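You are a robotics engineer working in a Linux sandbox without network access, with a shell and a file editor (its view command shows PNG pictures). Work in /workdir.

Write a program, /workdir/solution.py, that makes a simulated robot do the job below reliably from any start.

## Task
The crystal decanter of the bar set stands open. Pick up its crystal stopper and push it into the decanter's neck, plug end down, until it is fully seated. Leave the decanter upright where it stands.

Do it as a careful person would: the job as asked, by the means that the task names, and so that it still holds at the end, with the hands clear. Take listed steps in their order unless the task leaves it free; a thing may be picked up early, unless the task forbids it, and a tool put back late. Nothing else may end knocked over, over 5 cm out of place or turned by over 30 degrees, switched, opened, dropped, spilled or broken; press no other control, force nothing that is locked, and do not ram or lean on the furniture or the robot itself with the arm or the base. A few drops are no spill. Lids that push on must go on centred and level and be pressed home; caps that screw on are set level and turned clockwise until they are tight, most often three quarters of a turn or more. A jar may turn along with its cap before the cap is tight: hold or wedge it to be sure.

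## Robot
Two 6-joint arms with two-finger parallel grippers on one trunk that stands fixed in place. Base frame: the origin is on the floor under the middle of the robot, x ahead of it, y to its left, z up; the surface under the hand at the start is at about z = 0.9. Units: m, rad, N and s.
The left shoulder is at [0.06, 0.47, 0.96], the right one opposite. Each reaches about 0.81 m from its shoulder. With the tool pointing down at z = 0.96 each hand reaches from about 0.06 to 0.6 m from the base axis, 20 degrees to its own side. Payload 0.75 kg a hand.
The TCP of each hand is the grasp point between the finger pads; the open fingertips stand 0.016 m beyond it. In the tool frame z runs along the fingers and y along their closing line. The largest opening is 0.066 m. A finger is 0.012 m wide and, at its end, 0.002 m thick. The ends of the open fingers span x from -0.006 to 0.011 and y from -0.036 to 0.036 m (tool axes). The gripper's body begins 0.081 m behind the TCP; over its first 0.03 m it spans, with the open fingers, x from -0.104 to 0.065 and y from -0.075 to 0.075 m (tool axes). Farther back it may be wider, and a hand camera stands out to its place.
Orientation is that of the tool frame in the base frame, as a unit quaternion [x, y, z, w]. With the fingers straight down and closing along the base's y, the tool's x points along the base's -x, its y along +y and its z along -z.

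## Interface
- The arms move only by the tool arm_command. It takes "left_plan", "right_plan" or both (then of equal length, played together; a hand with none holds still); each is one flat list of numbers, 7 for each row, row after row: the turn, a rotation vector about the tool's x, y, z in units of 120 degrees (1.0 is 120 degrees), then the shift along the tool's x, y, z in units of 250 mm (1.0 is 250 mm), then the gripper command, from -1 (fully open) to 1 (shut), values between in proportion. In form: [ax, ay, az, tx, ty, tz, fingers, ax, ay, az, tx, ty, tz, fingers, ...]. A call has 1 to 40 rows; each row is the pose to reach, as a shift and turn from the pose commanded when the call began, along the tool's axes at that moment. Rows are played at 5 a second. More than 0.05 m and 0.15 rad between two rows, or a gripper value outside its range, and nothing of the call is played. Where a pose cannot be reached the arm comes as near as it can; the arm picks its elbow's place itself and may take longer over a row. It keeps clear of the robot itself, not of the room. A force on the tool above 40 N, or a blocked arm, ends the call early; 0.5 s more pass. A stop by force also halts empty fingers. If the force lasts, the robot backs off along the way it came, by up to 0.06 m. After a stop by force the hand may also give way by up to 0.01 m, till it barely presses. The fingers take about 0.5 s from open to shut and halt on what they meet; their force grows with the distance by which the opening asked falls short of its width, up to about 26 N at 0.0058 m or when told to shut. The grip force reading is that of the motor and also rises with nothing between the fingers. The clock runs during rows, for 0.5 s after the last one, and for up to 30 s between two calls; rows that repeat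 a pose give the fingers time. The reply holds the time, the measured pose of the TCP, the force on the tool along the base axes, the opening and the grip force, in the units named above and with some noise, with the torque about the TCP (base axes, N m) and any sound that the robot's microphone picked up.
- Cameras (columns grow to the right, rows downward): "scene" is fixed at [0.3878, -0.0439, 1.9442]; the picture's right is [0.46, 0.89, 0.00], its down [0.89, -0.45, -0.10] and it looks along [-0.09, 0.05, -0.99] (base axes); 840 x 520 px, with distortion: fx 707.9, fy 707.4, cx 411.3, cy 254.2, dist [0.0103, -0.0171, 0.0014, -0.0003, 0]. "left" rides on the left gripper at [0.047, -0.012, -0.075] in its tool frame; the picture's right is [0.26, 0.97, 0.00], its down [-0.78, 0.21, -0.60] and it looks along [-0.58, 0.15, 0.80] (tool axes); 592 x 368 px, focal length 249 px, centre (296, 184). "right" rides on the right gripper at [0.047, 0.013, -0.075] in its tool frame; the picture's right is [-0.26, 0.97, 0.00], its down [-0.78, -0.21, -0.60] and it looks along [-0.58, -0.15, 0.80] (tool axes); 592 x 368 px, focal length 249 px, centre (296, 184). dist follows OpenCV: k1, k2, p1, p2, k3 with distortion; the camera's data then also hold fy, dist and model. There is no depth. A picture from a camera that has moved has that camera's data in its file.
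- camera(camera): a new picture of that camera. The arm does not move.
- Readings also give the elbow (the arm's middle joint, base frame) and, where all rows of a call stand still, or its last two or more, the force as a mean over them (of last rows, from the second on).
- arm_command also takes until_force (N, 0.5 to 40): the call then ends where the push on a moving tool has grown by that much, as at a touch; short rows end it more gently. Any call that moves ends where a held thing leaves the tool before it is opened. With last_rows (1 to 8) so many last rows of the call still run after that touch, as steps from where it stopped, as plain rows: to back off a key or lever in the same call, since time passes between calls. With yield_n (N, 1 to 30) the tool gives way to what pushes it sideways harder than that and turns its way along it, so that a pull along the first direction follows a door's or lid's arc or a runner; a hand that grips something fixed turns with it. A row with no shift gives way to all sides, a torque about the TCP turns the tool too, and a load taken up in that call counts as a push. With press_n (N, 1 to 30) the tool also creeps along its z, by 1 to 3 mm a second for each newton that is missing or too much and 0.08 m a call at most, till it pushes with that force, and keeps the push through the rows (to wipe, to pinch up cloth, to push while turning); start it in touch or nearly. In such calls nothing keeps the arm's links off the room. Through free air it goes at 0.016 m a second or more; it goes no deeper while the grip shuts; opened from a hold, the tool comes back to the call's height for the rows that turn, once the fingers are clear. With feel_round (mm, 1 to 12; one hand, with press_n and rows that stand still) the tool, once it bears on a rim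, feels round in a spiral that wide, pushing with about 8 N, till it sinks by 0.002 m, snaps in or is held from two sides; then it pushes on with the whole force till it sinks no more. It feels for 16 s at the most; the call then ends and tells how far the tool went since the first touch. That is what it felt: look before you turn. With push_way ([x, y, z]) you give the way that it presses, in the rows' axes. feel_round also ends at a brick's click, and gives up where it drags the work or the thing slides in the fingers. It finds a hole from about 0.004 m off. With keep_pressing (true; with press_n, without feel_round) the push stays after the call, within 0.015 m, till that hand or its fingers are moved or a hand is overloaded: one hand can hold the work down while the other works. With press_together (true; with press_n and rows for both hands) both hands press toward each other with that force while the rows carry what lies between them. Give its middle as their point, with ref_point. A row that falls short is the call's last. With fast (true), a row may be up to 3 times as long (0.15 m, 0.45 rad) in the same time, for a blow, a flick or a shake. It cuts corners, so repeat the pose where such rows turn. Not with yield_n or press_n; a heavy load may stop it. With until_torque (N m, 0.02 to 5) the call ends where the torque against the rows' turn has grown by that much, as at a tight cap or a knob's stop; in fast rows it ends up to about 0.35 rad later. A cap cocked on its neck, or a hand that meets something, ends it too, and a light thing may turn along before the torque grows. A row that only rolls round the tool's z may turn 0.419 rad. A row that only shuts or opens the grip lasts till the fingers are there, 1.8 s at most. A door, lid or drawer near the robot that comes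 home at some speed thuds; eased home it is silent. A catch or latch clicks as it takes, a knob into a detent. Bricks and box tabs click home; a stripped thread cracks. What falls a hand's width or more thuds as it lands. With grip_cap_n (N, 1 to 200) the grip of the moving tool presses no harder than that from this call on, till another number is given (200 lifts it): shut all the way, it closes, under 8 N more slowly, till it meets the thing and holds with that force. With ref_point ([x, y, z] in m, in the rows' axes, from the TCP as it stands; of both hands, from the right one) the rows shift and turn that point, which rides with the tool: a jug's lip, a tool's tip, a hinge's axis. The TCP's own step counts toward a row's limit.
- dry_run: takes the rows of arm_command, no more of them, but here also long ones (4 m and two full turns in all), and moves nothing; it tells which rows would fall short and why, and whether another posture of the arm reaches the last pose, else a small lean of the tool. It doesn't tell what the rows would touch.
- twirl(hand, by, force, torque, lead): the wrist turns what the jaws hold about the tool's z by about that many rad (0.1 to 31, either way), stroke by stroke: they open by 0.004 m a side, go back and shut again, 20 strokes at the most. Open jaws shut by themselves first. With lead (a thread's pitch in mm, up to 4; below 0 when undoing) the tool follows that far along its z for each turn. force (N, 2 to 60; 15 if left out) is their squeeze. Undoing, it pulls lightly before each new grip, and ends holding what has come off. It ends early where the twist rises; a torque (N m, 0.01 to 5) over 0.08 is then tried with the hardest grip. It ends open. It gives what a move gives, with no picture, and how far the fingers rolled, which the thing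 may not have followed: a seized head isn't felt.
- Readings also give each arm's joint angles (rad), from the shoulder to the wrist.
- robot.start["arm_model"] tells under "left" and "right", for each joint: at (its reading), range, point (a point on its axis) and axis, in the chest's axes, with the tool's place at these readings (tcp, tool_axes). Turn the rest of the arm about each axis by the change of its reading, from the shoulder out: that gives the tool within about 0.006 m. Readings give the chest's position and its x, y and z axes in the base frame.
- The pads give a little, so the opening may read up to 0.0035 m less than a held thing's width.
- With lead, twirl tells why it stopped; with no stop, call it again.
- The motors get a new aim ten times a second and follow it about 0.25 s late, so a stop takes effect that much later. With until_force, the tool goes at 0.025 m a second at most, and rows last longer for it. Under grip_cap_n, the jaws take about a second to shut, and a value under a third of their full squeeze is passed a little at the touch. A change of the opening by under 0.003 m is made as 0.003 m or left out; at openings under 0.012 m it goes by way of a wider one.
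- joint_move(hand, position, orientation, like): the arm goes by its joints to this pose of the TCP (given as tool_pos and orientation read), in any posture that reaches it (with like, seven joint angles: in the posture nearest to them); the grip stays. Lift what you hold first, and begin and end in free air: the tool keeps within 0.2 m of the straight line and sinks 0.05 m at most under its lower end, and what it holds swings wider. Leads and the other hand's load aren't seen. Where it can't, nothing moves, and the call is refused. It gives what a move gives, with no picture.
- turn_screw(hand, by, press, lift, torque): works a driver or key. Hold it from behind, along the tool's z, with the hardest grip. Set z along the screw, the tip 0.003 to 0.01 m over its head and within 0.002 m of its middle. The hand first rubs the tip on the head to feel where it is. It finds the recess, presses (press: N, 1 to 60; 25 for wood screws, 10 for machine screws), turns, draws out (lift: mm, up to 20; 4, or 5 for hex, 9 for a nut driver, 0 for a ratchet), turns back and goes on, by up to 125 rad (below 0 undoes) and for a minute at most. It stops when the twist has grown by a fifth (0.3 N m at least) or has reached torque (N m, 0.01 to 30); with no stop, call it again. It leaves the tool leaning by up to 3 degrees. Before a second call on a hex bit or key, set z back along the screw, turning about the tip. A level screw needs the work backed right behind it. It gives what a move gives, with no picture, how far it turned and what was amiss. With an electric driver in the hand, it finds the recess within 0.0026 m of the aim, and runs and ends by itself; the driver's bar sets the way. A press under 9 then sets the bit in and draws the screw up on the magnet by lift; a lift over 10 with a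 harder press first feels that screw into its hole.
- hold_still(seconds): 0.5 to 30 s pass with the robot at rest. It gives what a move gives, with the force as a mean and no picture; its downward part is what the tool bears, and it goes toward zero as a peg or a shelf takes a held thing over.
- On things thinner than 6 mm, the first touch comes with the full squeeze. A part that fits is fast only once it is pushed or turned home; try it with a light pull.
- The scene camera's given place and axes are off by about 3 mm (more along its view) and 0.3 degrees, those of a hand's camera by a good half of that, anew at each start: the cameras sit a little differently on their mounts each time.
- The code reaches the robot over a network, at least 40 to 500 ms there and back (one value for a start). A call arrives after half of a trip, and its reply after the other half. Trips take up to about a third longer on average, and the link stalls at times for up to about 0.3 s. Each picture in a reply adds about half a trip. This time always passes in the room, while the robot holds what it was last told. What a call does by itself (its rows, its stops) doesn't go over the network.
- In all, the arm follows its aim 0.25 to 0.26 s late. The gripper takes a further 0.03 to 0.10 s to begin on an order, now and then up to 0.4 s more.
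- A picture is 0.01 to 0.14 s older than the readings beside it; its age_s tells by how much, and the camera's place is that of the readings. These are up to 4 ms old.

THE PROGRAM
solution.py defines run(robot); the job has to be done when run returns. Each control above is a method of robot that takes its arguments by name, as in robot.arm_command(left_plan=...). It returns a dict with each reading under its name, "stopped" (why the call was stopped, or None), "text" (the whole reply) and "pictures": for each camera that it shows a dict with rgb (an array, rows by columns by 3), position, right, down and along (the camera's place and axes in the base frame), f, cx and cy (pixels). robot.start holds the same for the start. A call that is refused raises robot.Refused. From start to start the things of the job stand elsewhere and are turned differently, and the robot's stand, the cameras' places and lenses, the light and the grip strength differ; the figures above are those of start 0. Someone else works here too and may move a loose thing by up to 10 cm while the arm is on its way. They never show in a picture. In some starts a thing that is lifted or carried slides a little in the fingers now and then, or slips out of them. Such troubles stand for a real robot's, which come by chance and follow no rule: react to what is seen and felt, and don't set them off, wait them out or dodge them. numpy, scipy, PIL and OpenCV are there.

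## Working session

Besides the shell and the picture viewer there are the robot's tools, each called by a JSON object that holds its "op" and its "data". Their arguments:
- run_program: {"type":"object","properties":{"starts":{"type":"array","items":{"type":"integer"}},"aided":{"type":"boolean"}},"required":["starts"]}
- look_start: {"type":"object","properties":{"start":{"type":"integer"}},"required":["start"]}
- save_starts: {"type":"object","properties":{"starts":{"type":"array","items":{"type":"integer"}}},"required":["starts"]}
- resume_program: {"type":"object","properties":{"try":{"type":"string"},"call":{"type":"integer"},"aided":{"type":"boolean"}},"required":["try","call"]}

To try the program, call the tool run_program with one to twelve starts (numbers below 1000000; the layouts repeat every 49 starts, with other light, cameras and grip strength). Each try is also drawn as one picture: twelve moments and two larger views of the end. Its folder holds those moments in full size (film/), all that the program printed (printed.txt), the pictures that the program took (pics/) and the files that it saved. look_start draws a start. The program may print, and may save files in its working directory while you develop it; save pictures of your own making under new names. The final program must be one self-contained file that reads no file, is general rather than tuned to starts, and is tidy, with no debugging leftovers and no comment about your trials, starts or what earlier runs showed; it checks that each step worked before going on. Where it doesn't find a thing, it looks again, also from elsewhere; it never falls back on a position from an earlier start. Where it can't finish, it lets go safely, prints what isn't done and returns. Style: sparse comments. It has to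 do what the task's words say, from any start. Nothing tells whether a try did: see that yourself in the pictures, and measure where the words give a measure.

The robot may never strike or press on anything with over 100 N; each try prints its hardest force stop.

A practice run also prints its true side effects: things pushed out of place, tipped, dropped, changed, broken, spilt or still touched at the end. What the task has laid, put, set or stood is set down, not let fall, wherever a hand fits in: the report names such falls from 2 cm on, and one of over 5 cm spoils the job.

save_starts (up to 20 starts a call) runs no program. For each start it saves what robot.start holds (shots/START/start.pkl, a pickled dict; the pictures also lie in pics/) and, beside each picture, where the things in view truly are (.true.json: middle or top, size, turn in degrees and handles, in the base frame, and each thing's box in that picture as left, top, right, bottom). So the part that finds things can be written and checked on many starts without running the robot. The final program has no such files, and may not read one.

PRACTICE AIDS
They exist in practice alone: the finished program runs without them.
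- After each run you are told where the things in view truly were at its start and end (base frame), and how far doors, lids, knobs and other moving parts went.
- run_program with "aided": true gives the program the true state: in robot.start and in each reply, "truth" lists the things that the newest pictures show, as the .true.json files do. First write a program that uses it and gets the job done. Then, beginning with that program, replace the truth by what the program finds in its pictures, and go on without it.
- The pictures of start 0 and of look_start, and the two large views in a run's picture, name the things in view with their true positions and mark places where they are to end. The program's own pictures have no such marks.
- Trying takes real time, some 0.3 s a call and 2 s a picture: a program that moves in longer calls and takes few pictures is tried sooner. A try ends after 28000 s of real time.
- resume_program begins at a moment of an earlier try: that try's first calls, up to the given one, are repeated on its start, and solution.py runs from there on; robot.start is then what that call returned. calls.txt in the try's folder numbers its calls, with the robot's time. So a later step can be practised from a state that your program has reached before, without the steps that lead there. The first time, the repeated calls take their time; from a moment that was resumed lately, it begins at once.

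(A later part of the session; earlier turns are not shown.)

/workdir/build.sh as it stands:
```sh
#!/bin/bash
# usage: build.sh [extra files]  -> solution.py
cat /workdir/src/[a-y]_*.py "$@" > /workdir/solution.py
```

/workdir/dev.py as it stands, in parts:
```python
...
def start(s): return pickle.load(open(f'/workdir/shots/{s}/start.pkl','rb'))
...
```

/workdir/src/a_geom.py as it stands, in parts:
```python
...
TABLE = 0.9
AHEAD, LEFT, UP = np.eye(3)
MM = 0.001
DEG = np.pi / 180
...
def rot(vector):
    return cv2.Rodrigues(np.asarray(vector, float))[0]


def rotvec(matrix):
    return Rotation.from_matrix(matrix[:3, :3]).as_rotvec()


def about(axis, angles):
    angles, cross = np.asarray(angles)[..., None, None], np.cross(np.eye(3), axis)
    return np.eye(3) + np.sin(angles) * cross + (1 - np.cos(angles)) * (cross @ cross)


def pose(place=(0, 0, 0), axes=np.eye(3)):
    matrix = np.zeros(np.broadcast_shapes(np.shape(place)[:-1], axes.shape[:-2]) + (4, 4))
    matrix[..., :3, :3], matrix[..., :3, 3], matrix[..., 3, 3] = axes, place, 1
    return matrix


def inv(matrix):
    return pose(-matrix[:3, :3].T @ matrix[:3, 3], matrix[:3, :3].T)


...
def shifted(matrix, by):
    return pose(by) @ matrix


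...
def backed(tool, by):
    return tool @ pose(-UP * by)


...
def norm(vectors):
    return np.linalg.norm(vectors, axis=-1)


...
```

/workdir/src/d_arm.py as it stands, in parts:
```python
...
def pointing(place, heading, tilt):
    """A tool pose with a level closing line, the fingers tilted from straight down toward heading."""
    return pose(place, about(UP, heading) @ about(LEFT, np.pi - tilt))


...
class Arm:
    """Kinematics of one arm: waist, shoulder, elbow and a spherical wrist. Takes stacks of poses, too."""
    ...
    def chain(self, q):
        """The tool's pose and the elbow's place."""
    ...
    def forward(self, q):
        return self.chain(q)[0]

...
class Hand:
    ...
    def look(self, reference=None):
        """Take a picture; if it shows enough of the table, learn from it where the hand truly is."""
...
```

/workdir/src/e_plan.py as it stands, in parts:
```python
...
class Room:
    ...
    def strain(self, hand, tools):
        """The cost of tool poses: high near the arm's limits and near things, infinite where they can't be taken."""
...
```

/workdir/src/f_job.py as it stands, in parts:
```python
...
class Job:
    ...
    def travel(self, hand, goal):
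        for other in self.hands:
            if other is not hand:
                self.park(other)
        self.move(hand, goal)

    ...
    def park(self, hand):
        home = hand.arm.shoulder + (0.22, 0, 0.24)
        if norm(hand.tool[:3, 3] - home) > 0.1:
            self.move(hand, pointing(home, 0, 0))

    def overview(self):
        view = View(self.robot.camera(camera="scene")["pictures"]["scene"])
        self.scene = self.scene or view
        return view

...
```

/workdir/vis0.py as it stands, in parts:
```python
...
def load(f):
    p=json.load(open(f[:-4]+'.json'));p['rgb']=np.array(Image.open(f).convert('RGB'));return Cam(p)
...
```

View /workdir/pics/a.jpg

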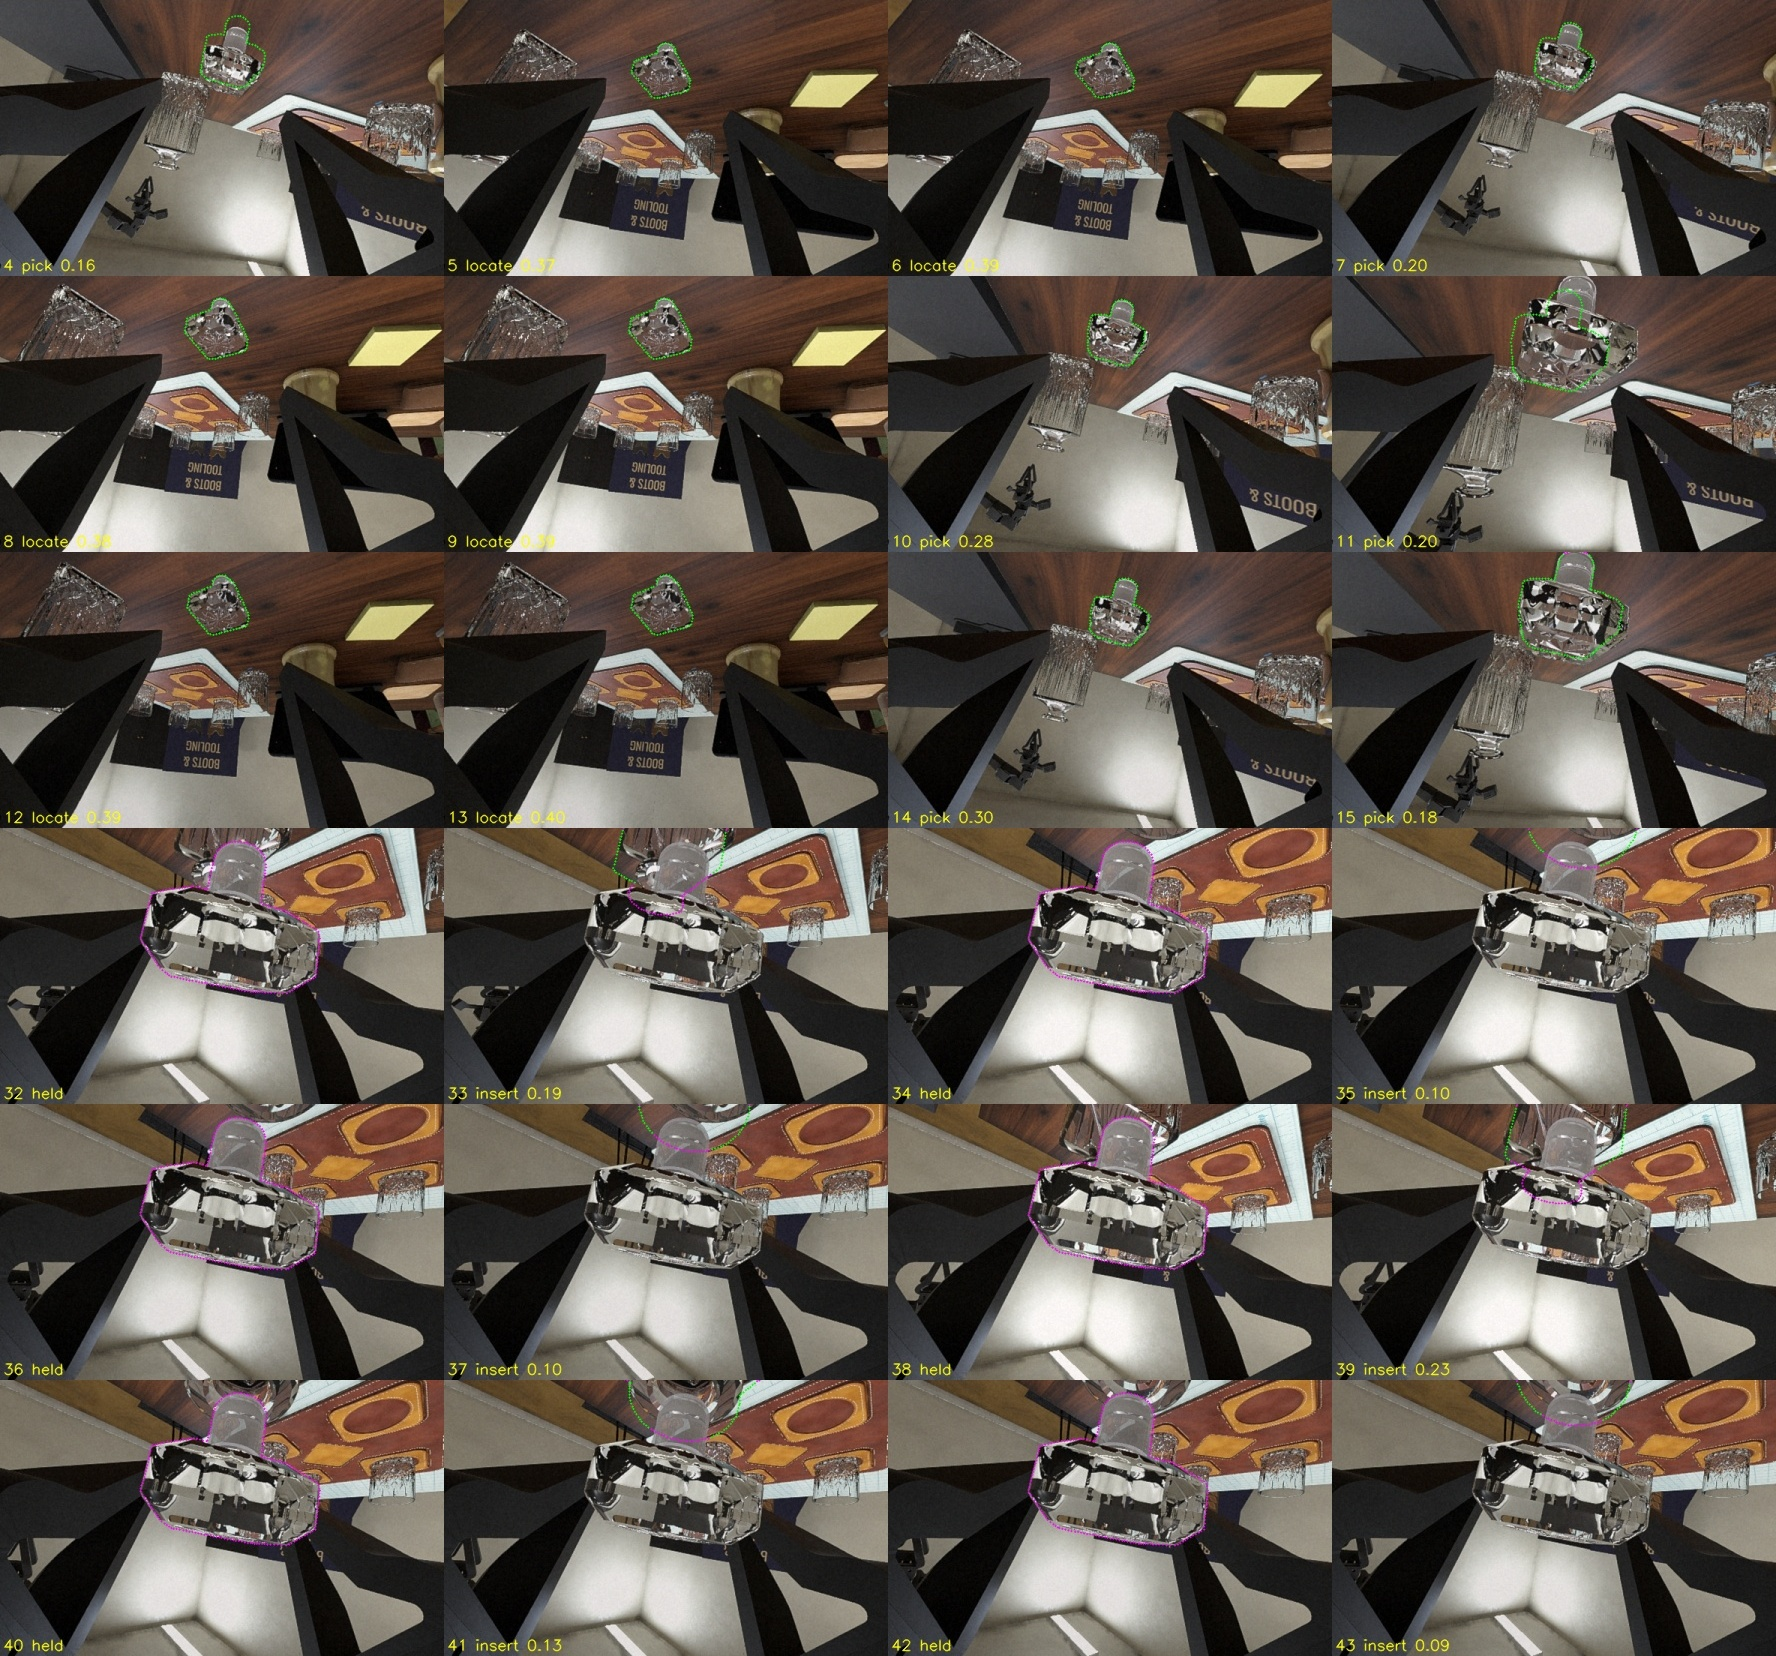

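```bash
cd /workdir && cat > x4.py <<'E'

import pickle
def run(robot):
    job=Job(robot)
    T={t['name']:t for t in robot.start['truth']}
    for h in job.hands: job.park(h)
    scene=job.overview()
    t=T['crystal decanter'];job.room.decanter=pose((*t['centre'][:2],TABLE))
    job.room.stopper=pose((*T['crystal stopper']['centre'][:2],TABLE))
    rng=np.random.default_rng(1);out=[]
    for h,sg in zip(job.hands,(1,-1)):
        n=0
        while n<(22 if sg>0 else 12):
            tgt=np.array([rng.uniform(.36,.5),sg*rng.uniform(-.1,.25),.95])
            way=tgt-h.arm.shoulder
            tool=backed(pointing(tgt,np.arctan2(way[1],way[0])+rng.uniform(-55,55)*DEG,rng.uniform(5,50)*DEG),rng.uniform(.12,.3))
            if job.room.strain(h,tool[None])[0]>1.2: continue
            n+=1
            job.travel(h,tool)
            v=h.look(scene)
            out.append((h.name,h.q,h.read,h.mount,v.pose,v.placed))
            print(h.name,v.placed,np.round(h.q,2),np.round(h.shift*1000,1),np.round(rotvec(h.turn)/DEG,1))
    pickle.dump(out,open('cal.pkl','wb'))
E
./build.sh x4.py
```

```text
(no output)
```

{"op": "run_program", "data": {"starts": [10,21,42,1], "aided": true}}

```text
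start 10: the program ran to its end; ended at 154 s after 70 calls; force stops 0; side effects: none; picture: runs/015_start10/film.png
truly, at the start (base frame, m): crystal decanter middle [0.378, -0.076, 0.994], turned 175.0 degrees; felt buffing block middle [0.625, 0.415, 0.916], turned -15.0 degrees; sticky notes middle [0.585, 0.305, 0.905], turned -108.0 degrees; crystal stopper middle [0.43, 0.1, 0.932], turned -90.0 degrees
truly, at the end (base frame, m): crystal decanter middle [0.378, -0.076, 0.994], turned 175.0 degrees; crystal stopper middle [0.43, 0.1, 0.932], turned -90.0 degrees; felt buffing block middle [0.625, 0.415, 0.916], turned -15.0 degrees; sticky notes middle [0.585, 0.305, 0.905], turned -108.0 degrees
truly, parts that move: tablet lid turns from 0 (shut) to 126 (open) degrees: 126.5 at the start, 126.5 to 126.5 on the way, 126.5 at the end
0.04  0.73 -0.11] [-1.5  4.7 -2.1] [-0.8  2.7  0.7]
left True [ 1.15  0.1   1.39 -0.35  1.02  0.49] [-0.   7.  -2.5] [0.  2.7 1. ]
left True [ 0.7   0.06  1.02 -0.11  1.75  0.22] [-3.2  3.4  0.7] [-0.8  2.4 -0.1]
left True [ 0.26 -0.1   1.83  0.65  1.04 -1.23] [-1.1  1.7  4.3] [-2.   1.8  0.5]
left True [ 1.48 -0.3   1.97 -0.81  1.42  1.55] [-1.1  9.8 -4.2] [0.5 2.5 1.8]
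left True [ 1.24  0.18  1.13 -0.32  1.23  0.46] [-0.2  6.2 -1.7] [0.2 2.8 0.5]
left True [ 1.28 -0.18  1.57 -0.45  1.12  0.63] [-0.3  6.8 -3.5] [0.3 2.7 1. ]
left True [ 1.22  0.22  1.02 -0.41  1.66  0.98] [-1.7  5.1 -0.3] [0.2 2.9 0.6]
left True [ 1.64 -0.1   1.55 -0.79  1.67  1.51] [-0.4  8.1 -3. ] [0.9 2.5 1.4]
left True [ 0.5  -0.14  1.6   0.29  1.42 -0.93] [-3.5  1.6  2.9] [-1.4  2.3  0.4]
left True [ 1.24  0.25  1.   -0.56  1.61  1.01] [-0.7  5.9 -2. ] [0.1 2.8 0.8]
left True [ 0.36 -0.09  1.93  0.9   0.99 -1.5 ] [0.  2.2 5.7] [-2.   1.8  0.6]
left True [ 0.72  0.19  1.22  0.43  1.25 -0.81] [-1.5  3.5  4.6] [-0.8  2.6  0. ]
left True [ 0.85 -0.15  1.69  0.12  0.99 -0.29] [-2.4  4.1  0.3] [-0.5  2.8  0.7]
left True [ 0.82 -0.03  1.41 -0.26  1.44  0.61] [-3.4  4.2 -1.1] [-0.8  2.8  0.9]
left True [ 1.46  0.15  1.25 -0.74  1.67  1.42] [-0.4  6.7 -2.8] [0.4 2.7 1.3]
left True [ 1.18  0.19  1.26 -0.63  1.45  1.23] [-1.2  6.7 -2.9] [-0.2  2.8  1.2]
left True [ 0.57  0.18  1.55  0.54  0.82 -0.9 ] [-0.1  4.   2.4] [-1.4  2.4  0.6]
left True [ 0.93 -0.56  2.01 -0.41  1.14  0.64] [-3.2  5.6 -4.2] [-0.7  2.7  1.1]
right True [ 1.29 -0.56  2.06 -0.69  1.35  1.24] [-10.4  -8.7  -2.8] [ 2.6  3.  -1.6]
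right True [ 0.53  0.23  0.96  0.37  1.6  -0.85] [-5.6 -6.3  9. ] [ 3.1  2.2 -0.7]
right True [ 0.57 -0.78  2.2   0.06  1.03 -0.2 ] [-8.3 -4.3  4.8] [ 3.9  2.  -1. ]
right True [ 1.   -0.18  1.82 -0.49  1.3   1.08] [-9.3 -6.5 -1.2] [ 2.9  2.3 -2.2]
right True [ 1.08 -0.68  2.08 -0.3   0.95  0.32] [-9.5 -7.   2.1] [ 2.8  3.3 -1. ]
right True [ 0.31  0.12  1.74  0.79  0.98 -1.44] [ 0.3 -7.   9.8] [ 3.5  1.7 -2.4]
right True [ 1.29  0.29  1.22 -0.53  1.41  1.1 ] [-7.4 -7.3 -0.6] [ 2.3  3.2 -1.7]
right True [ 1.41  0.29  1.1  -0.67  1.51  1.14] [-7.  -7.2 -1.4] [ 2.1  3.2 -1.4]
right True [ 1.24 -0.2   1.88 -0.6   0.86  0.81] [-6.1 -8.9  0.1] [ 2.6  3.5 -2. ]
right True [ 0.68 -0.05  1.55 -0.03  1.45 -0.26] [-7.3 -4.2  3.3] [ 3.3  2.  -1.9]
right True [ 0.14  0.1   1.27  0.52  1.58 -1.26] [-4.1 -6.9  8.4] [ 3.6  0.9 -1.1]
right True [ 1.56  0.55  0.86 -0.82  1.54  1.25] [-5.3 -7.4 -2. ] [ 1.7  3.5 -1.3]

start 21: the program ran to its end; ended at 152 s after 70 calls; force stops 0; side effects: none; picture: runs/015_start21/film.png
truly, at the start (base frame, m): crystal decanter middle [0.446, -0.105, 0.994], turned 105.0 degrees; sticky notes middle [0.535, 0.405, 0.905], turned -108.0 degrees; crystal stopper middle [0.38, 0.2, 0.932], turned -90.0 degrees; felt buffing block middle [0.575, 0.515, 0.916], turned -15.0 degrees; stoneware mug middle [0.632, 0.293, 0.955], turned -90.0 degrees
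truly, at the end (base frame, m): crystal decanter middle [0.446, -0.105, 0.994], turned 105.0 degrees; crystal stopper middle [0.38, 0.2, 0.932], turned -90.0 degrees; leather coaster middle [0.631, -0.017, 0.911], turned -90.0 degrees; cut glass tumbler middle [0.672, 0.151, 0.947], turned -82.0 degrees; cut glass tumbler middle [0.628, -0.224, 0.958], turned -69.0 degrees; stoneware mug middle [0.632, 0.293, 0.955], turned -90.0 degrees; leather coaster middle [0.631, -0.225, 0.911], turned -90.0 degrees; sticky notes middle [0.535, 0.405, 0.905], turned -108.0 degrees; leather bar mat middle [0.735, -0.121, 0.908], turned -90.0 degrees; felt buffing block middle [0.575, 0.515, 0.916], turned -15.0 degrees
truly, parts that move: tablet lid turns from 0 (shut) to 126 (open) degrees: 126.5 at the start, 126.5 to 126.5 on the way, 126.5 at the end; escape key slides from 0 (shut) to 2 (open) mm: -0 at the start, -0 to -0 on the way, -0 at the end
4 -8.2 12.9] [-0.3  4.8  4.2]
left True [ 1.14  0.02  1.56 -0.35  0.88  0.45] [-4.  -1.4  0.7] [-3.   2.9  3. ]
left True [ 0.7   0.06  1.02 -0.13  1.77  0.16] [-2.  -3.7  1.4] [-2.6  0.9  3.1]
left True [ 0.23 -0.06  1.78  0.63  1.13 -1.26] [ 1.3 -0.4  5. ] [-2.6  2.   4.3]
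left True [ 1.48 -0.33  2.   -0.81  1.39  1.49] [-6.3 -0.6 -3.4] [-2.9  1.5  2.8]
left True [ 1.22  0.17  1.13 -0.3   1.29  0.41] [-4.4 -2.9  0.8] [-2.4  2.7  2.9]
left True [ 1.25 -0.18  1.57 -0.4   1.15  0.52] [-5.2 -2.  -0.5] [-2.8  2.7  2.6]
left True [ 1.21  0.21  1.04 -0.42  1.67  0.92] [-4.3 -3.3 -1.3] [-2.4  1.1  2.9]
left True [ 1.62 -0.11  1.54 -0.75  1.68  1.43] [-6.5 -1.9 -4.1] [-2.5  1.2  2.5]
left True [ 0.48 -0.1   1.54  0.25  1.49 -0.94] [-1.8 -2.9  2.7] [-2.3  1.3  3.9]
left True [ 1.23  0.22  1.03 -0.53  1.59  0.95] [-4.7 -2.1 -0.6] [-3.   1.4  2.4]
left True [ 0.34 -0.06  1.87  0.83  1.06 -1.46] [1.4 0.2 5. ] [-2.   2.7  4.1]
left True [ 0.71  0.18  1.23  0.46  1.27 -0.89] [-2.  -1.7  4.7] [-1.9  2.7  3.4]
left True [ 0.83 -0.14  1.68  0.16  1.02 -0.38] [-2.5 -2.3  3.3] [-2.5  2.7  3.6]
left True [ 0.82 -0.05  1.44 -0.26  1.43  0.55] [-3.  -3.7  0.4] [-2.9  1.   3.4]
left True [ 1.45  0.13  1.26 -0.72  1.68  1.35] [-5.2 -2.5 -3.5] [-2.8  1.   2.5]
left True [ 1.16  0.2   1.23 -0.61  1.49  1.15] [-4.1 -1.7 -1.7] [-3.2  1.   2.7]
left True [ 1.02  0.49  0.89 -0.34  1.39  0.63] [-3.2 -2.4 -0.2] [-2.9  1.5  3. ]
left False [ 0.55  0.2   1.51  0.51  0.9  -0.91] [-3.2 -2.4 -0.2] [-2.9  1.5  3. ]
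right True [ 0.26 -0.54  1.99  0.35  1.16 -0.6 ] [-2.5 -1.4  3.1] [ 3.   0.6 -2.4]
right True [ 0.99  0.17  1.57 -0.01  0.6  -0.03] [-3.  -2.3  6.5] [ 2.4  2.5 -2.8]
right True [ 1.31 -0.56  2.1  -0.74  1.31  1.22] [-8.3 -3.8  1.7] [ 3.   2.8 -1.5]
right True [ 0.52  0.2   1.01  0.37  1.58 -0.86] [-2.8 -6.8 -0.4] [ 2.9  1.7 -2.8]
right True [ 1.03 -0.05  1.73 -0.55  0.95  0.85] [10.9 -5.7  7.9] [ 3.6  6.9 -2. ]
right True [ 0.68 -0.86  2.24 -0.05  1.   -0.11] [-5.3 -1.2  2.3] [ 3.4  1.5 -1.8]
right True [ 1.   -0.2   1.84 -0.48  1.29  1.06] [-5.7 -3.3  1.6] [ 3.3  1.8 -2.2]
right True [ 1.08 -0.7   2.09 -0.3   0.97  0.32] [-5.1 -2.7  1. ] [ 3.1  2.6 -1.5]
right True [ 0.3   0.11  1.74  0.79  1.   -1.43] [ 0.1 -6.1  1.1] [ 2.   2.7 -4.1]
right True [ 1.29  0.25  1.26 -0.54  1.37  1.07] [-5.1 -1.7  0.3] [ 2.7  2.2 -2.1]
right True [ 1.41  0.27  1.12 -0.66  1.51  1.14] [-4.8 -1.7 -0.3] [ 2.6  2.2 -1.7]
right True [ 1.03  0.45  1.03 -0.17  1.06  0.19] [-3.  -2.4  4.4] [ 2.7  2.3 -2.2]

start 42: the program ran to its end; ended at 161 s after 71 calls; force stops 0; side effects: none; picture: runs/015_start42/film.png
truly, at the start (base frame, m): crystal decanter middle [0.41, -0.143, 0.994], turned -36.0 degrees; crystal stopper middle [0.38, 0.2, 0.932], turned -90.0 degrees; sticky notes middle [0.535, 0.405, 0.905], turned -108.0 degrees; felt buffing block middle [0.575, 0.515, 0.916], turned -15.0 degrees; stoneware mug middle [0.632, 0.293, 0.955], turned -90.0 degrees
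truly, at the end (base frame, m): crystal decanter middle [0.41, -0.143, 0.994], turned -36.0 degrees; cut glass tumbler middle [0.628, -0.224, 0.958], turned -69.0 degrees; leather coaster middle [0.631, -0.225, 0.911], turned -90.0 degrees; crystal stopper middle [0.38, 0.2, 0.932], turned -90.0 degrees; leather coaster middle [0.631, -0.017, 0.911], turned -90.0 degrees; sticky notes middle [0.535, 0.405, 0.905], turned -108.0 degrees; felt buffing block middle [0.575, 0.515, 0.916], turned -15.0 degrees; leather bar mat middle [0.735, -0.121, 0.908], turned -90.0 degrees
truly, parts that move: tablet lid turns from 0 (shut) to 126 (open) degrees: 126.5 at the start, 126.5 to 126.5 on the way, 126.5 at the end
.8 -3.1  1.3] [ 0.8 -1.7 -1.7]
left True [ 1.13  0.08  1.42 -0.28  1.03  0.52] [ 4.1 -7.2  0.6] [ 1.  -1.2 -1.7]
left True [ 0.66  0.06  1.   -0.05  1.81  0.24] [ 4.4 -5.8 -0.1] [ 0.5 -0.7 -2. ]
left True [ 0.23 -0.12  1.85  0.66  1.07 -1.19] [ 4.  -5.3  0. ] [ 0.8 -1.8 -1.5]
left True [ 1.46 -0.33  1.96 -0.73  1.43  1.54] [ 4.7 -7.5 -0.2] [ 1.3 -0.3 -1.9]
left True [ 1.24  0.12  1.22 -0.31  1.22  0.55] [ 4.  -7.7  0.9] [ 1.  -1.2 -1.7]
left True [ 1.27 -0.21  1.6  -0.4   1.15  0.66] [ 3.8 -9.1 -0.6] [ 1.1 -1.4 -1.6]
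left True [ 1.18  0.18  1.07 -0.33  1.68  1.01] [ 4.9 -6.6 -1.2] [ 0.7 -0.5 -2.1]
left True [ 1.64 -0.12  1.54 -0.74  1.71  1.54] [ 4.9 -7.1 -0.3] [ 1.1 -0.3 -2. ]
left True [ 0.45 -0.16  1.63  0.31  1.44 -0.9 ] [ 4. -7. -0.] [ 0.5 -1.3 -1.9]
left True [ 1.23  0.23  0.98 -0.5   1.66  1.04] [ 4.1 -6.3 -0.3] [ 0.9 -0.5 -2. ]
left True [ 0.32 -0.12  1.97  0.92  1.   -1.45] [ 4.3 -5.4 -0.4] [ 0.8 -2.1 -1.1]
left True [ 0.69  0.16  1.26  0.51  1.26 -0.81] [ 5.9 -6.8 -0.7] [ 0.1 -1.6 -1.5]
left True [ 0.82 -0.16  1.68  0.18  1.05 -0.28] [ 4.8 -7.   0.7] [ 0.7 -1.5 -1.7]
left True [ 0.79 -0.05  1.42 -0.19  1.48  0.63] [ 4.5 -6.1 -0.8] [ 0.6 -0.8 -2.1]
left True [ 1.45  0.13  1.24 -0.68  1.71  1.45] [ 4.5 -7.3 -0.5] [ 1.2 -0.3 -1.8]
left True [ 1.17  0.17  1.27 -0.58  1.48  1.26] [ 4.3 -6.5 -1.6] [ 1.2 -0.5 -1.9]
left True [ 0.8   0.36  0.76  0.14  1.86 -0.57] [ 4.5 -6.6 -1. ] [ 0.1 -1.  -2. ]
left True [ 1.02  0.45  0.95 -0.31  1.38  0.73] [ 4.3 -5.2 -0.4] [ 0.8 -0.8 -2.1]
right True [ 0.26 -0.55  1.99  0.34  1.16 -0.6 ] [ 6.3 -3.   0.2] [ 0.9  1.3 -1.5]
right True [ 0.77  0.44  0.81  0.11  1.55 -0.35] [ 5.8 -5.1 -0.6] [ 0.6  1.1 -1.4]
right True [ 1.35 -0.56  2.07 -0.73  1.36  1.26] [ 6.2 -3.3  4.4] [ 1.   1.7 -1.7]
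right True [ 0.52  0.14  1.1   0.4   1.54 -0.86] [ 5.8 -2.2  1.4] [-0.2  1.2 -1.2]
right True [ 0.51 -0.83  2.19  0.15  1.06 -0.26] [ 7.2 -4.5 -1.8] [ 1.3  1.3 -1. ]
right True [ 1.03 -0.22  1.84 -0.46  1.31  1.1 ] [ 7.3 -4.9  1.6] [ 1.   1.1 -1.8]
right True [ 1.15 -0.73  2.11 -0.33  0.97  0.42] [ 8.1 -5.2 -1.3] [ 1.   1.7 -1.1]
right True [ 1.31  0.26  1.25 -0.53  1.4   1.14] [ 7.4 -6.2 -0. ] [ 1.1  0.9 -1.5]
right True [ 1.43  0.27  1.12 -0.64  1.53  1.17] [ 7.7 -7.   0.4] [ 1.4  1.  -1.4]
right True [ 1.05  0.45  1.03 -0.16  1.07  0.21] [ 6.7 -5.6 -0.3] [ 0.8  1.4 -1.5]
right True [ 1.26 -0.23  1.91 -0.58  0.87  0.85] [ 7.6 -5.8 -1.2] [ 1.1  1.5 -1.3]
right True [ 0.67 -0.08  1.58  0.01  1.46 -0.26] [ 6.5 -3.5  0.4] [ 0.1  0.9 -1.9]

start 1: the program ran to its end; ended at 153 s after 70 calls; force stops 0; side effects: none; picture: runs/015_start1/film.png
truly, at the start (base frame, m): crystal decanter middle [0.37, -0.059, 0.994], turned 14.0 degrees; sticky notes middle [0.585, 0.355, 0.905], turned -108.0 degrees; felt buffing block middle [0.625, 0.465, 0.916], turned -15.0 degrees; crystal stopper middle [0.43, 0.15, 0.932], turned -90.0 degrees
truly, at the end (base frame, m): crystal decanter middle [0.37, -0.059, 0.994], turned 14.0 degrees; crystal stopper middle [0.43, 0.15, 0.932], turned -90.0 degrees; sticky notes middle [0.585, 0.355, 0.905], turned -108.0 degrees; felt buffing block middle [0.625, 0.465, 0.916], turned -15.0 degrees
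truly, parts that move: tablet lid turns from 0 (shut) to 126 (open) degrees: 126.5 at the start, 126.5 to 126.5 on the way, 126.5 at the end
-1.9  1.4] [ 2.  -3.  -0.8]
left True [ 1.09  0.09  1.4  -0.22  1.01  0.46] [-3.3 -3.7  2.6] [ 1.  -3.5 -0.9]
left True [ 0.64  0.11  0.95 -0.01  1.84  0.23] [-0.3 -0.8  1.1] [ 2.3 -2.6  0.7]
left True [ 0.21 -0.07  1.81  0.72  1.13 -1.25] [-5.   0.6 -5.7] [ 3.4 -1.  -1.1]
left True [ 1.43 -0.33  1.94 -0.75  1.39  1.55] [-1.7 -6.9  7.5] [ 0.1 -3.7 -1.7]
left True [ 1.21  0.15  1.18 -0.24  1.26  0.51] [-2.2 -3.9  3.3] [ 0.7 -3.4 -0.4]
left True [ 1.22 -0.19  1.57 -0.31  1.15  0.58] [-1.9 -3.5  4.8] [ 0.7 -3.4 -0.6]
left True [ 1.16  0.22  1.01 -0.3   1.7   0.98] [-0.6 -3.8  3.3] [ 0.9 -3.6  0. ]
left True [ 1.6  -0.13  1.54 -0.68  1.67  1.49] [-1.6 -8.3  7.3] [-0.3 -3.7 -0.9]
left True [ 0.44 -0.1   1.59  0.32  1.5  -0.92] [-0.4  2.1 -3.4] [ 2.9 -2.1 -0.4]
left True [ 1.21  0.23  0.98 -0.47  1.61  1.03] [-2.  -3.4  5. ] [ 0.8 -3.5 -0.1]
left True [ 0.32 -0.06  1.91  0.91  1.08 -1.45] [-7.1 -0.2 -7.5] [ 3.4 -1.3 -1.4]
left True [ 0.67  0.18  1.23  0.55  1.23 -0.84] [-0.2 -1.  -2.6] [ 2.4 -1.8 -0.1]
left True [ 0.8  -0.15  1.67  0.24  1.03 -0.33] [-1.5 -1.8 -0.8] [ 2.  -2.9 -0.5]
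left True [ 0.77 -0.02  1.37 -0.14  1.49  0.59] [ 0.1 -0.6  3.1] [ 2.1 -3.  -0.3]
left True [ 1.42  0.13  1.24 -0.63  1.67  1.43] [-2.4 -5.2  6.9] [ 0.1 -3.8 -0.7]
left True [ 1.12  0.21  1.23 -0.52  1.5   1.19] [-1.9 -3.8  6.6] [ 0.9 -3.6 -1. ]
left True [ 0.54  0.19  1.55  0.58  0.88 -0.85] [-5.  -1.8 -5.3] [ 2.6 -2.4 -1.3]
left True [ 0.81 -0.55  1.96 -0.25  1.16  0.55] [ 0.2 -0.7  4.6] [ 2.  -3.1 -0.7]
right True [ 1.3  -0.56  2.06 -0.69  1.35  1.24] [ 3.2 -9.2 -2.8] [ 1.   1.8 -3.6]
right True [ 0.52  0.18  1.04  0.42  1.59 -0.88] [-0.3 -4.   0.5] [ 0.1  3.3 -1.5]
right True [ 0.51 -0.81  2.2   0.15  1.03 -0.28] [-0.2 -3.  -2.5] [ 1.8  3.5 -1.9]
right True [ 1.03 -0.23  1.85 -0.5   1.28  1.1 ] [ 1.6 -7.4 -1.8] [ 0.6  1.6 -3.8]
right True [ 1.1  -0.72  2.11 -0.27  0.92  0.32] [ 2.7 -5.4 -3.3] [ 0.6  3.6 -2.5]
right True [ 0.3   0.09  1.77  0.84  1.   -1.49] [ 1.2 -0.3  2.5] [ 1.8  4.  -1. ]
right True [ 1.3   0.24  1.28 -0.57  1.38  1.14] [ 3.7 -8.6 -1. ] [ 0.6  1.8 -3.6]
right True [ 1.42  0.27  1.12 -0.64  1.49  1.14] [ 4.3 -8.6 -1.2] [ 0.6  1.9 -3.5]
right True [ 1.25 -0.23  1.91 -0.56  0.83  0.8 ] [ 5.8 -7.9 -2.2] [ 0.6  2.9 -3.5]
right True [ 0.67 -0.09  1.6   0.01  1.44 -0.3 ] [-1.1 -4.3 -0.5] [ 0.2  2.4 -2.9]
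right True [ 0.13  0.08  1.3   0.57  1.58 -1.29] [-0.9 -2.2  2. ] [ 1.1  3.3 -1.3]
right True [ 1.57  0.49  0.95 -0.86  1.48  1.31] [ 6.  -9.9 -0.2] [ 1.2  1.9 -3.3]
```

```bash
cd /workdir && cat > t7.py <<'E'
from dev import *
np.set_printoptions(precision=1,suppress=True,linewidth=200)
for s in (10,21,42,1):
    D=pickle.load(open(f'runs/015_start{s}/cal.pkl','rb'))
    for name in ('left','right'):
        arm=Arm(start(s),name);d=[x for x in D if x[0]==name and x[5]]
        Q=np.array([x[1] for x in d]);TT=[x[4]@inv(x[3]) for x in d]
        # joint-space differences
        def model(p,q,mode):
            dq=p[:6]*DEG
            if 'g' in mode:
                tool,el=arm.chain(q);r=norm((tool[:3,3]-arm.shoulder)[:2]);e=norm((tool[:3,3]-el)[:2])
                ax=tool[:3,:3]@about(UP,-arm.sense*q[5])@LEFT
                dq=dq+np.array([0,p[9]*r/.4,p[10]*e/.3,0,p[11]*np.cross(tool[:3,2],-UP)@ax,0])*DEG
            if 's' in mode: dq=dq+p[12:18]*DEG*(q-Q.mean(0))
            if 'c' in mode: dq=dq+p[18:24]*DEG*(np.cos(2*q))+p[24:30]*DEG*np.sin(2*q)
            T=arm.forward(q+dq)
            T=shifted(T,p[6:9]*MM)
            if 't' in mode: T=T@pose(p[30:33]*MM,rot(p[33:36]*DEG))
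            return T
        o=''
        for mode in ('','t','g','gt','s','st','ct'):
            def res(p):
                R=[]
                for q,T in zip(Q,TT):
                    M=model(p,q,mode);R.append(np.r_[(T-M)[:3,3]*1000/3,rotvec(T@inv(M))/DEG])
                return np.r_[np.ravel(R),p*.01]
            r=least_squares(res,np.zeros(36),loss='soft_l1',f_scale=.3)
            R=r.fun[:-36].reshape(-1,6)*[3,3,3,1,1,1]
            o+=' %s: %.1fmm %.2f'%(mode,np.percentile(norm(R[:,:3]),75),np.percentile(norm(R[:,3:]),75))
            if mode in('gt',): print('   ',mode,r.x[:12],r.x[30:])
            if mode in('st',): print('   ',mode,r.x[:9],r.x[12:18],r.x[30:])
        print(s,name,len(d),o)
E
python3 t7.py
```

```text
    gt [-0.7 -0.1 -0.   2.3  1.1  0.1  2.3  1.4  1.4 -0.2  0.3 -0.3] [-0.1  0.3 -1.4  0.1  0.1 -0.1]
    st [-0.7 -0.3  0.2  2.3  1.3  0.1  2.6  1.3 -0.2] [ 0.2  0.3  0.4  0.1  0.2 -0. ] [-0.5  0.1 -1.4  0.1  0.2 -0.1]
10 left 22  : 0.9mm 0.22 t: 0.9mm 0.16 g: 0.8mm 0.20 gt: 0.9mm 0.15 s: 0.6mm 0.18 st: 0.6mm 0.14 ct: 0.6mm 0.16
    gt [-0.9 -0.1  0.2  3.2  0.1  0.7 -4.  -6.8 -0.5 -0.1 -0.4  0.1] [ 0.5 -0.2 -2.2 -0.4 -0.1  0.7]
    st [-0.9 -0.  -0.6  3.2  0.3  0.7 -5.2 -7.8  1.6] [ 0.2  0.4  0.5 -0.1  0.2  0. ] [ 0.1 -0.1  0.5 -0.4 -0.2  0.7]
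10 right 12  : 1.7mm 0.40 t: 1.3mm 0.21 g: 1.7mm 0.41 gt: 1.5mm 0.20 s: 1.1mm 0.38 st: 1.0mm 0.23 ct: 0.8mm 0.27
    gt [-0.4  0.6  0.1  1.8 -0.9  1.9 -3.5  1.5  2.1 -0.3 -0.1  0.2] [-0.5  0.4 -0.6 -0.2 -0.2 -1.9]
    st [-0.4  0.2 -0.1  1.8 -0.7  1.8 -3.1  1.1  0.3] [ 0.1 -0.1  0.1  0.1  0.  -0. ] [-0.8  0.2 -1.1 -0.2 -0.1 -1.8]
21 left 20  : 1.0mm 0.35 t: 0.9mm 0.26 g: 0.9mm 0.36 gt: 0.7mm 0.25 s: 1.0mm 0.29 st: 0.7mm 0.24 ct: 0.7mm 0.24
    gt [-0.5 -0.7  1.1  1.8 -1.1  1.4 -2.2 -3.9  2.4  0.1 -0.3 -0.5] [ 0.9  0.5 -0.6 -0.1  0.5  1.4]
    st [-0.6 -0.6  0.2  1.8 -0.5  1.3 -2.5 -4.4  5.9] [ 0.4  0.4  0.3 -0.6  0.2 -0.3] [ 2.6  1.5  5.1 -0.2  0.2  1.3]
21 right 12  : 4.8mm 0.81 t: 4.8mm 0.67 g: 4.8mm 0.83 gt: 4.8mm 0.69 s: 4.9mm 0.74 st: 4.9mm 0.73 ct: 5.2mm 0.71
    gt [-0.1 -0.   0.4 -0.3 -0.5 -1.2  1.5 -6.3  0.2  0.1 -0.4  0.2] [-0.3  0.2  1.1  0.   0.1  1.2]
    st [-0.1  0.1  0.1 -0.2 -0.6 -1.2  1.2 -6.   1.8] [-0.1 -0.1 -0.2 -0.  -0.   0.1] [-0.2  0.3  1.5  0.   0.   1.2]
42 left 22  : 1.2mm 0.24 t: 1.2mm 0.21 g: 1.1mm 0.24 gt: 1.2mm 0.22 s: 1.2mm 0.24 st: 1.1mm 0.22 ct: 1.1mm 0.23
    gt [-0.   0.  -1.8  0.4  0.7  0.9  7.  -5.3 -1.8 -0.   1.2 -0.7] [-1.2 -0.1  0.3 -0.2  0.4  0.9]
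    st [ 0.  -0.  -0.1  0.4  0.1  1.   8.1 -4.9 -1.7] [-0.4 -0.2 -0.1  0.3  0.2 -0.1] [ 0.3 -0.6 -1.2 -0.   0.6  1. ]
42 right 12  : 1.7mm 0.53 t: 1.7mm 0.35 g: 1.7mm 0.52 gt: 1.6mm 0.32 s: 1.9mm 0.42 st: 1.6mm 0.37 ct: 1.1mm 0.47
    gt [ 1.  -0.   0.5 -3.5 -0.8 -0.  -4.9 -2.7  0.4  0.1 -0.4  0.1] [ 0.2  0.2 -1.1  0.  -0.1 -0. ]
    st [ 1.   0.2  0.1 -3.5 -0.9  0.  -5.4 -2.5  1.5] [-0.1 -0.  -0.2 -0.1 -0.1 -0. ] [ 0.3  0.4 -0.7  0.  -0.2 -0. ]
1 left 22  : 1.0mm 0.23 t: 0.9mm 0.17 g: 1.0mm 0.23 gt: 1.0mm 0.18 s: 0.9mm 0.21 st: 0.9mm 0.17 ct: 0.8mm 0.17
    gt [-0.3  0.3  0.5  1.1  2.   1.5  5.7 -2.   0.1 -0.3 -0.5  0.1] [-0.2 -0.2 -0.2 -0.1 -0.1  1.5]
    st [-0.3  0.2 -0.6  1.1  2.2  1.5  4.6 -3.1  0.2] [ 0.   0.   0.3 -0.1  0.2 -0.1] [-0.6 -0.2  1.  -0.1 -0.1  1.5]
1 right 12  : 1.1mm 0.19 t: 1.0mm 0.18 g: 1.0mm 0.19 gt: 1.0mm 0.19 s: 1.1mm 0.19 st: 0.9mm 0.21 ct: 0.6mm 0.17
```

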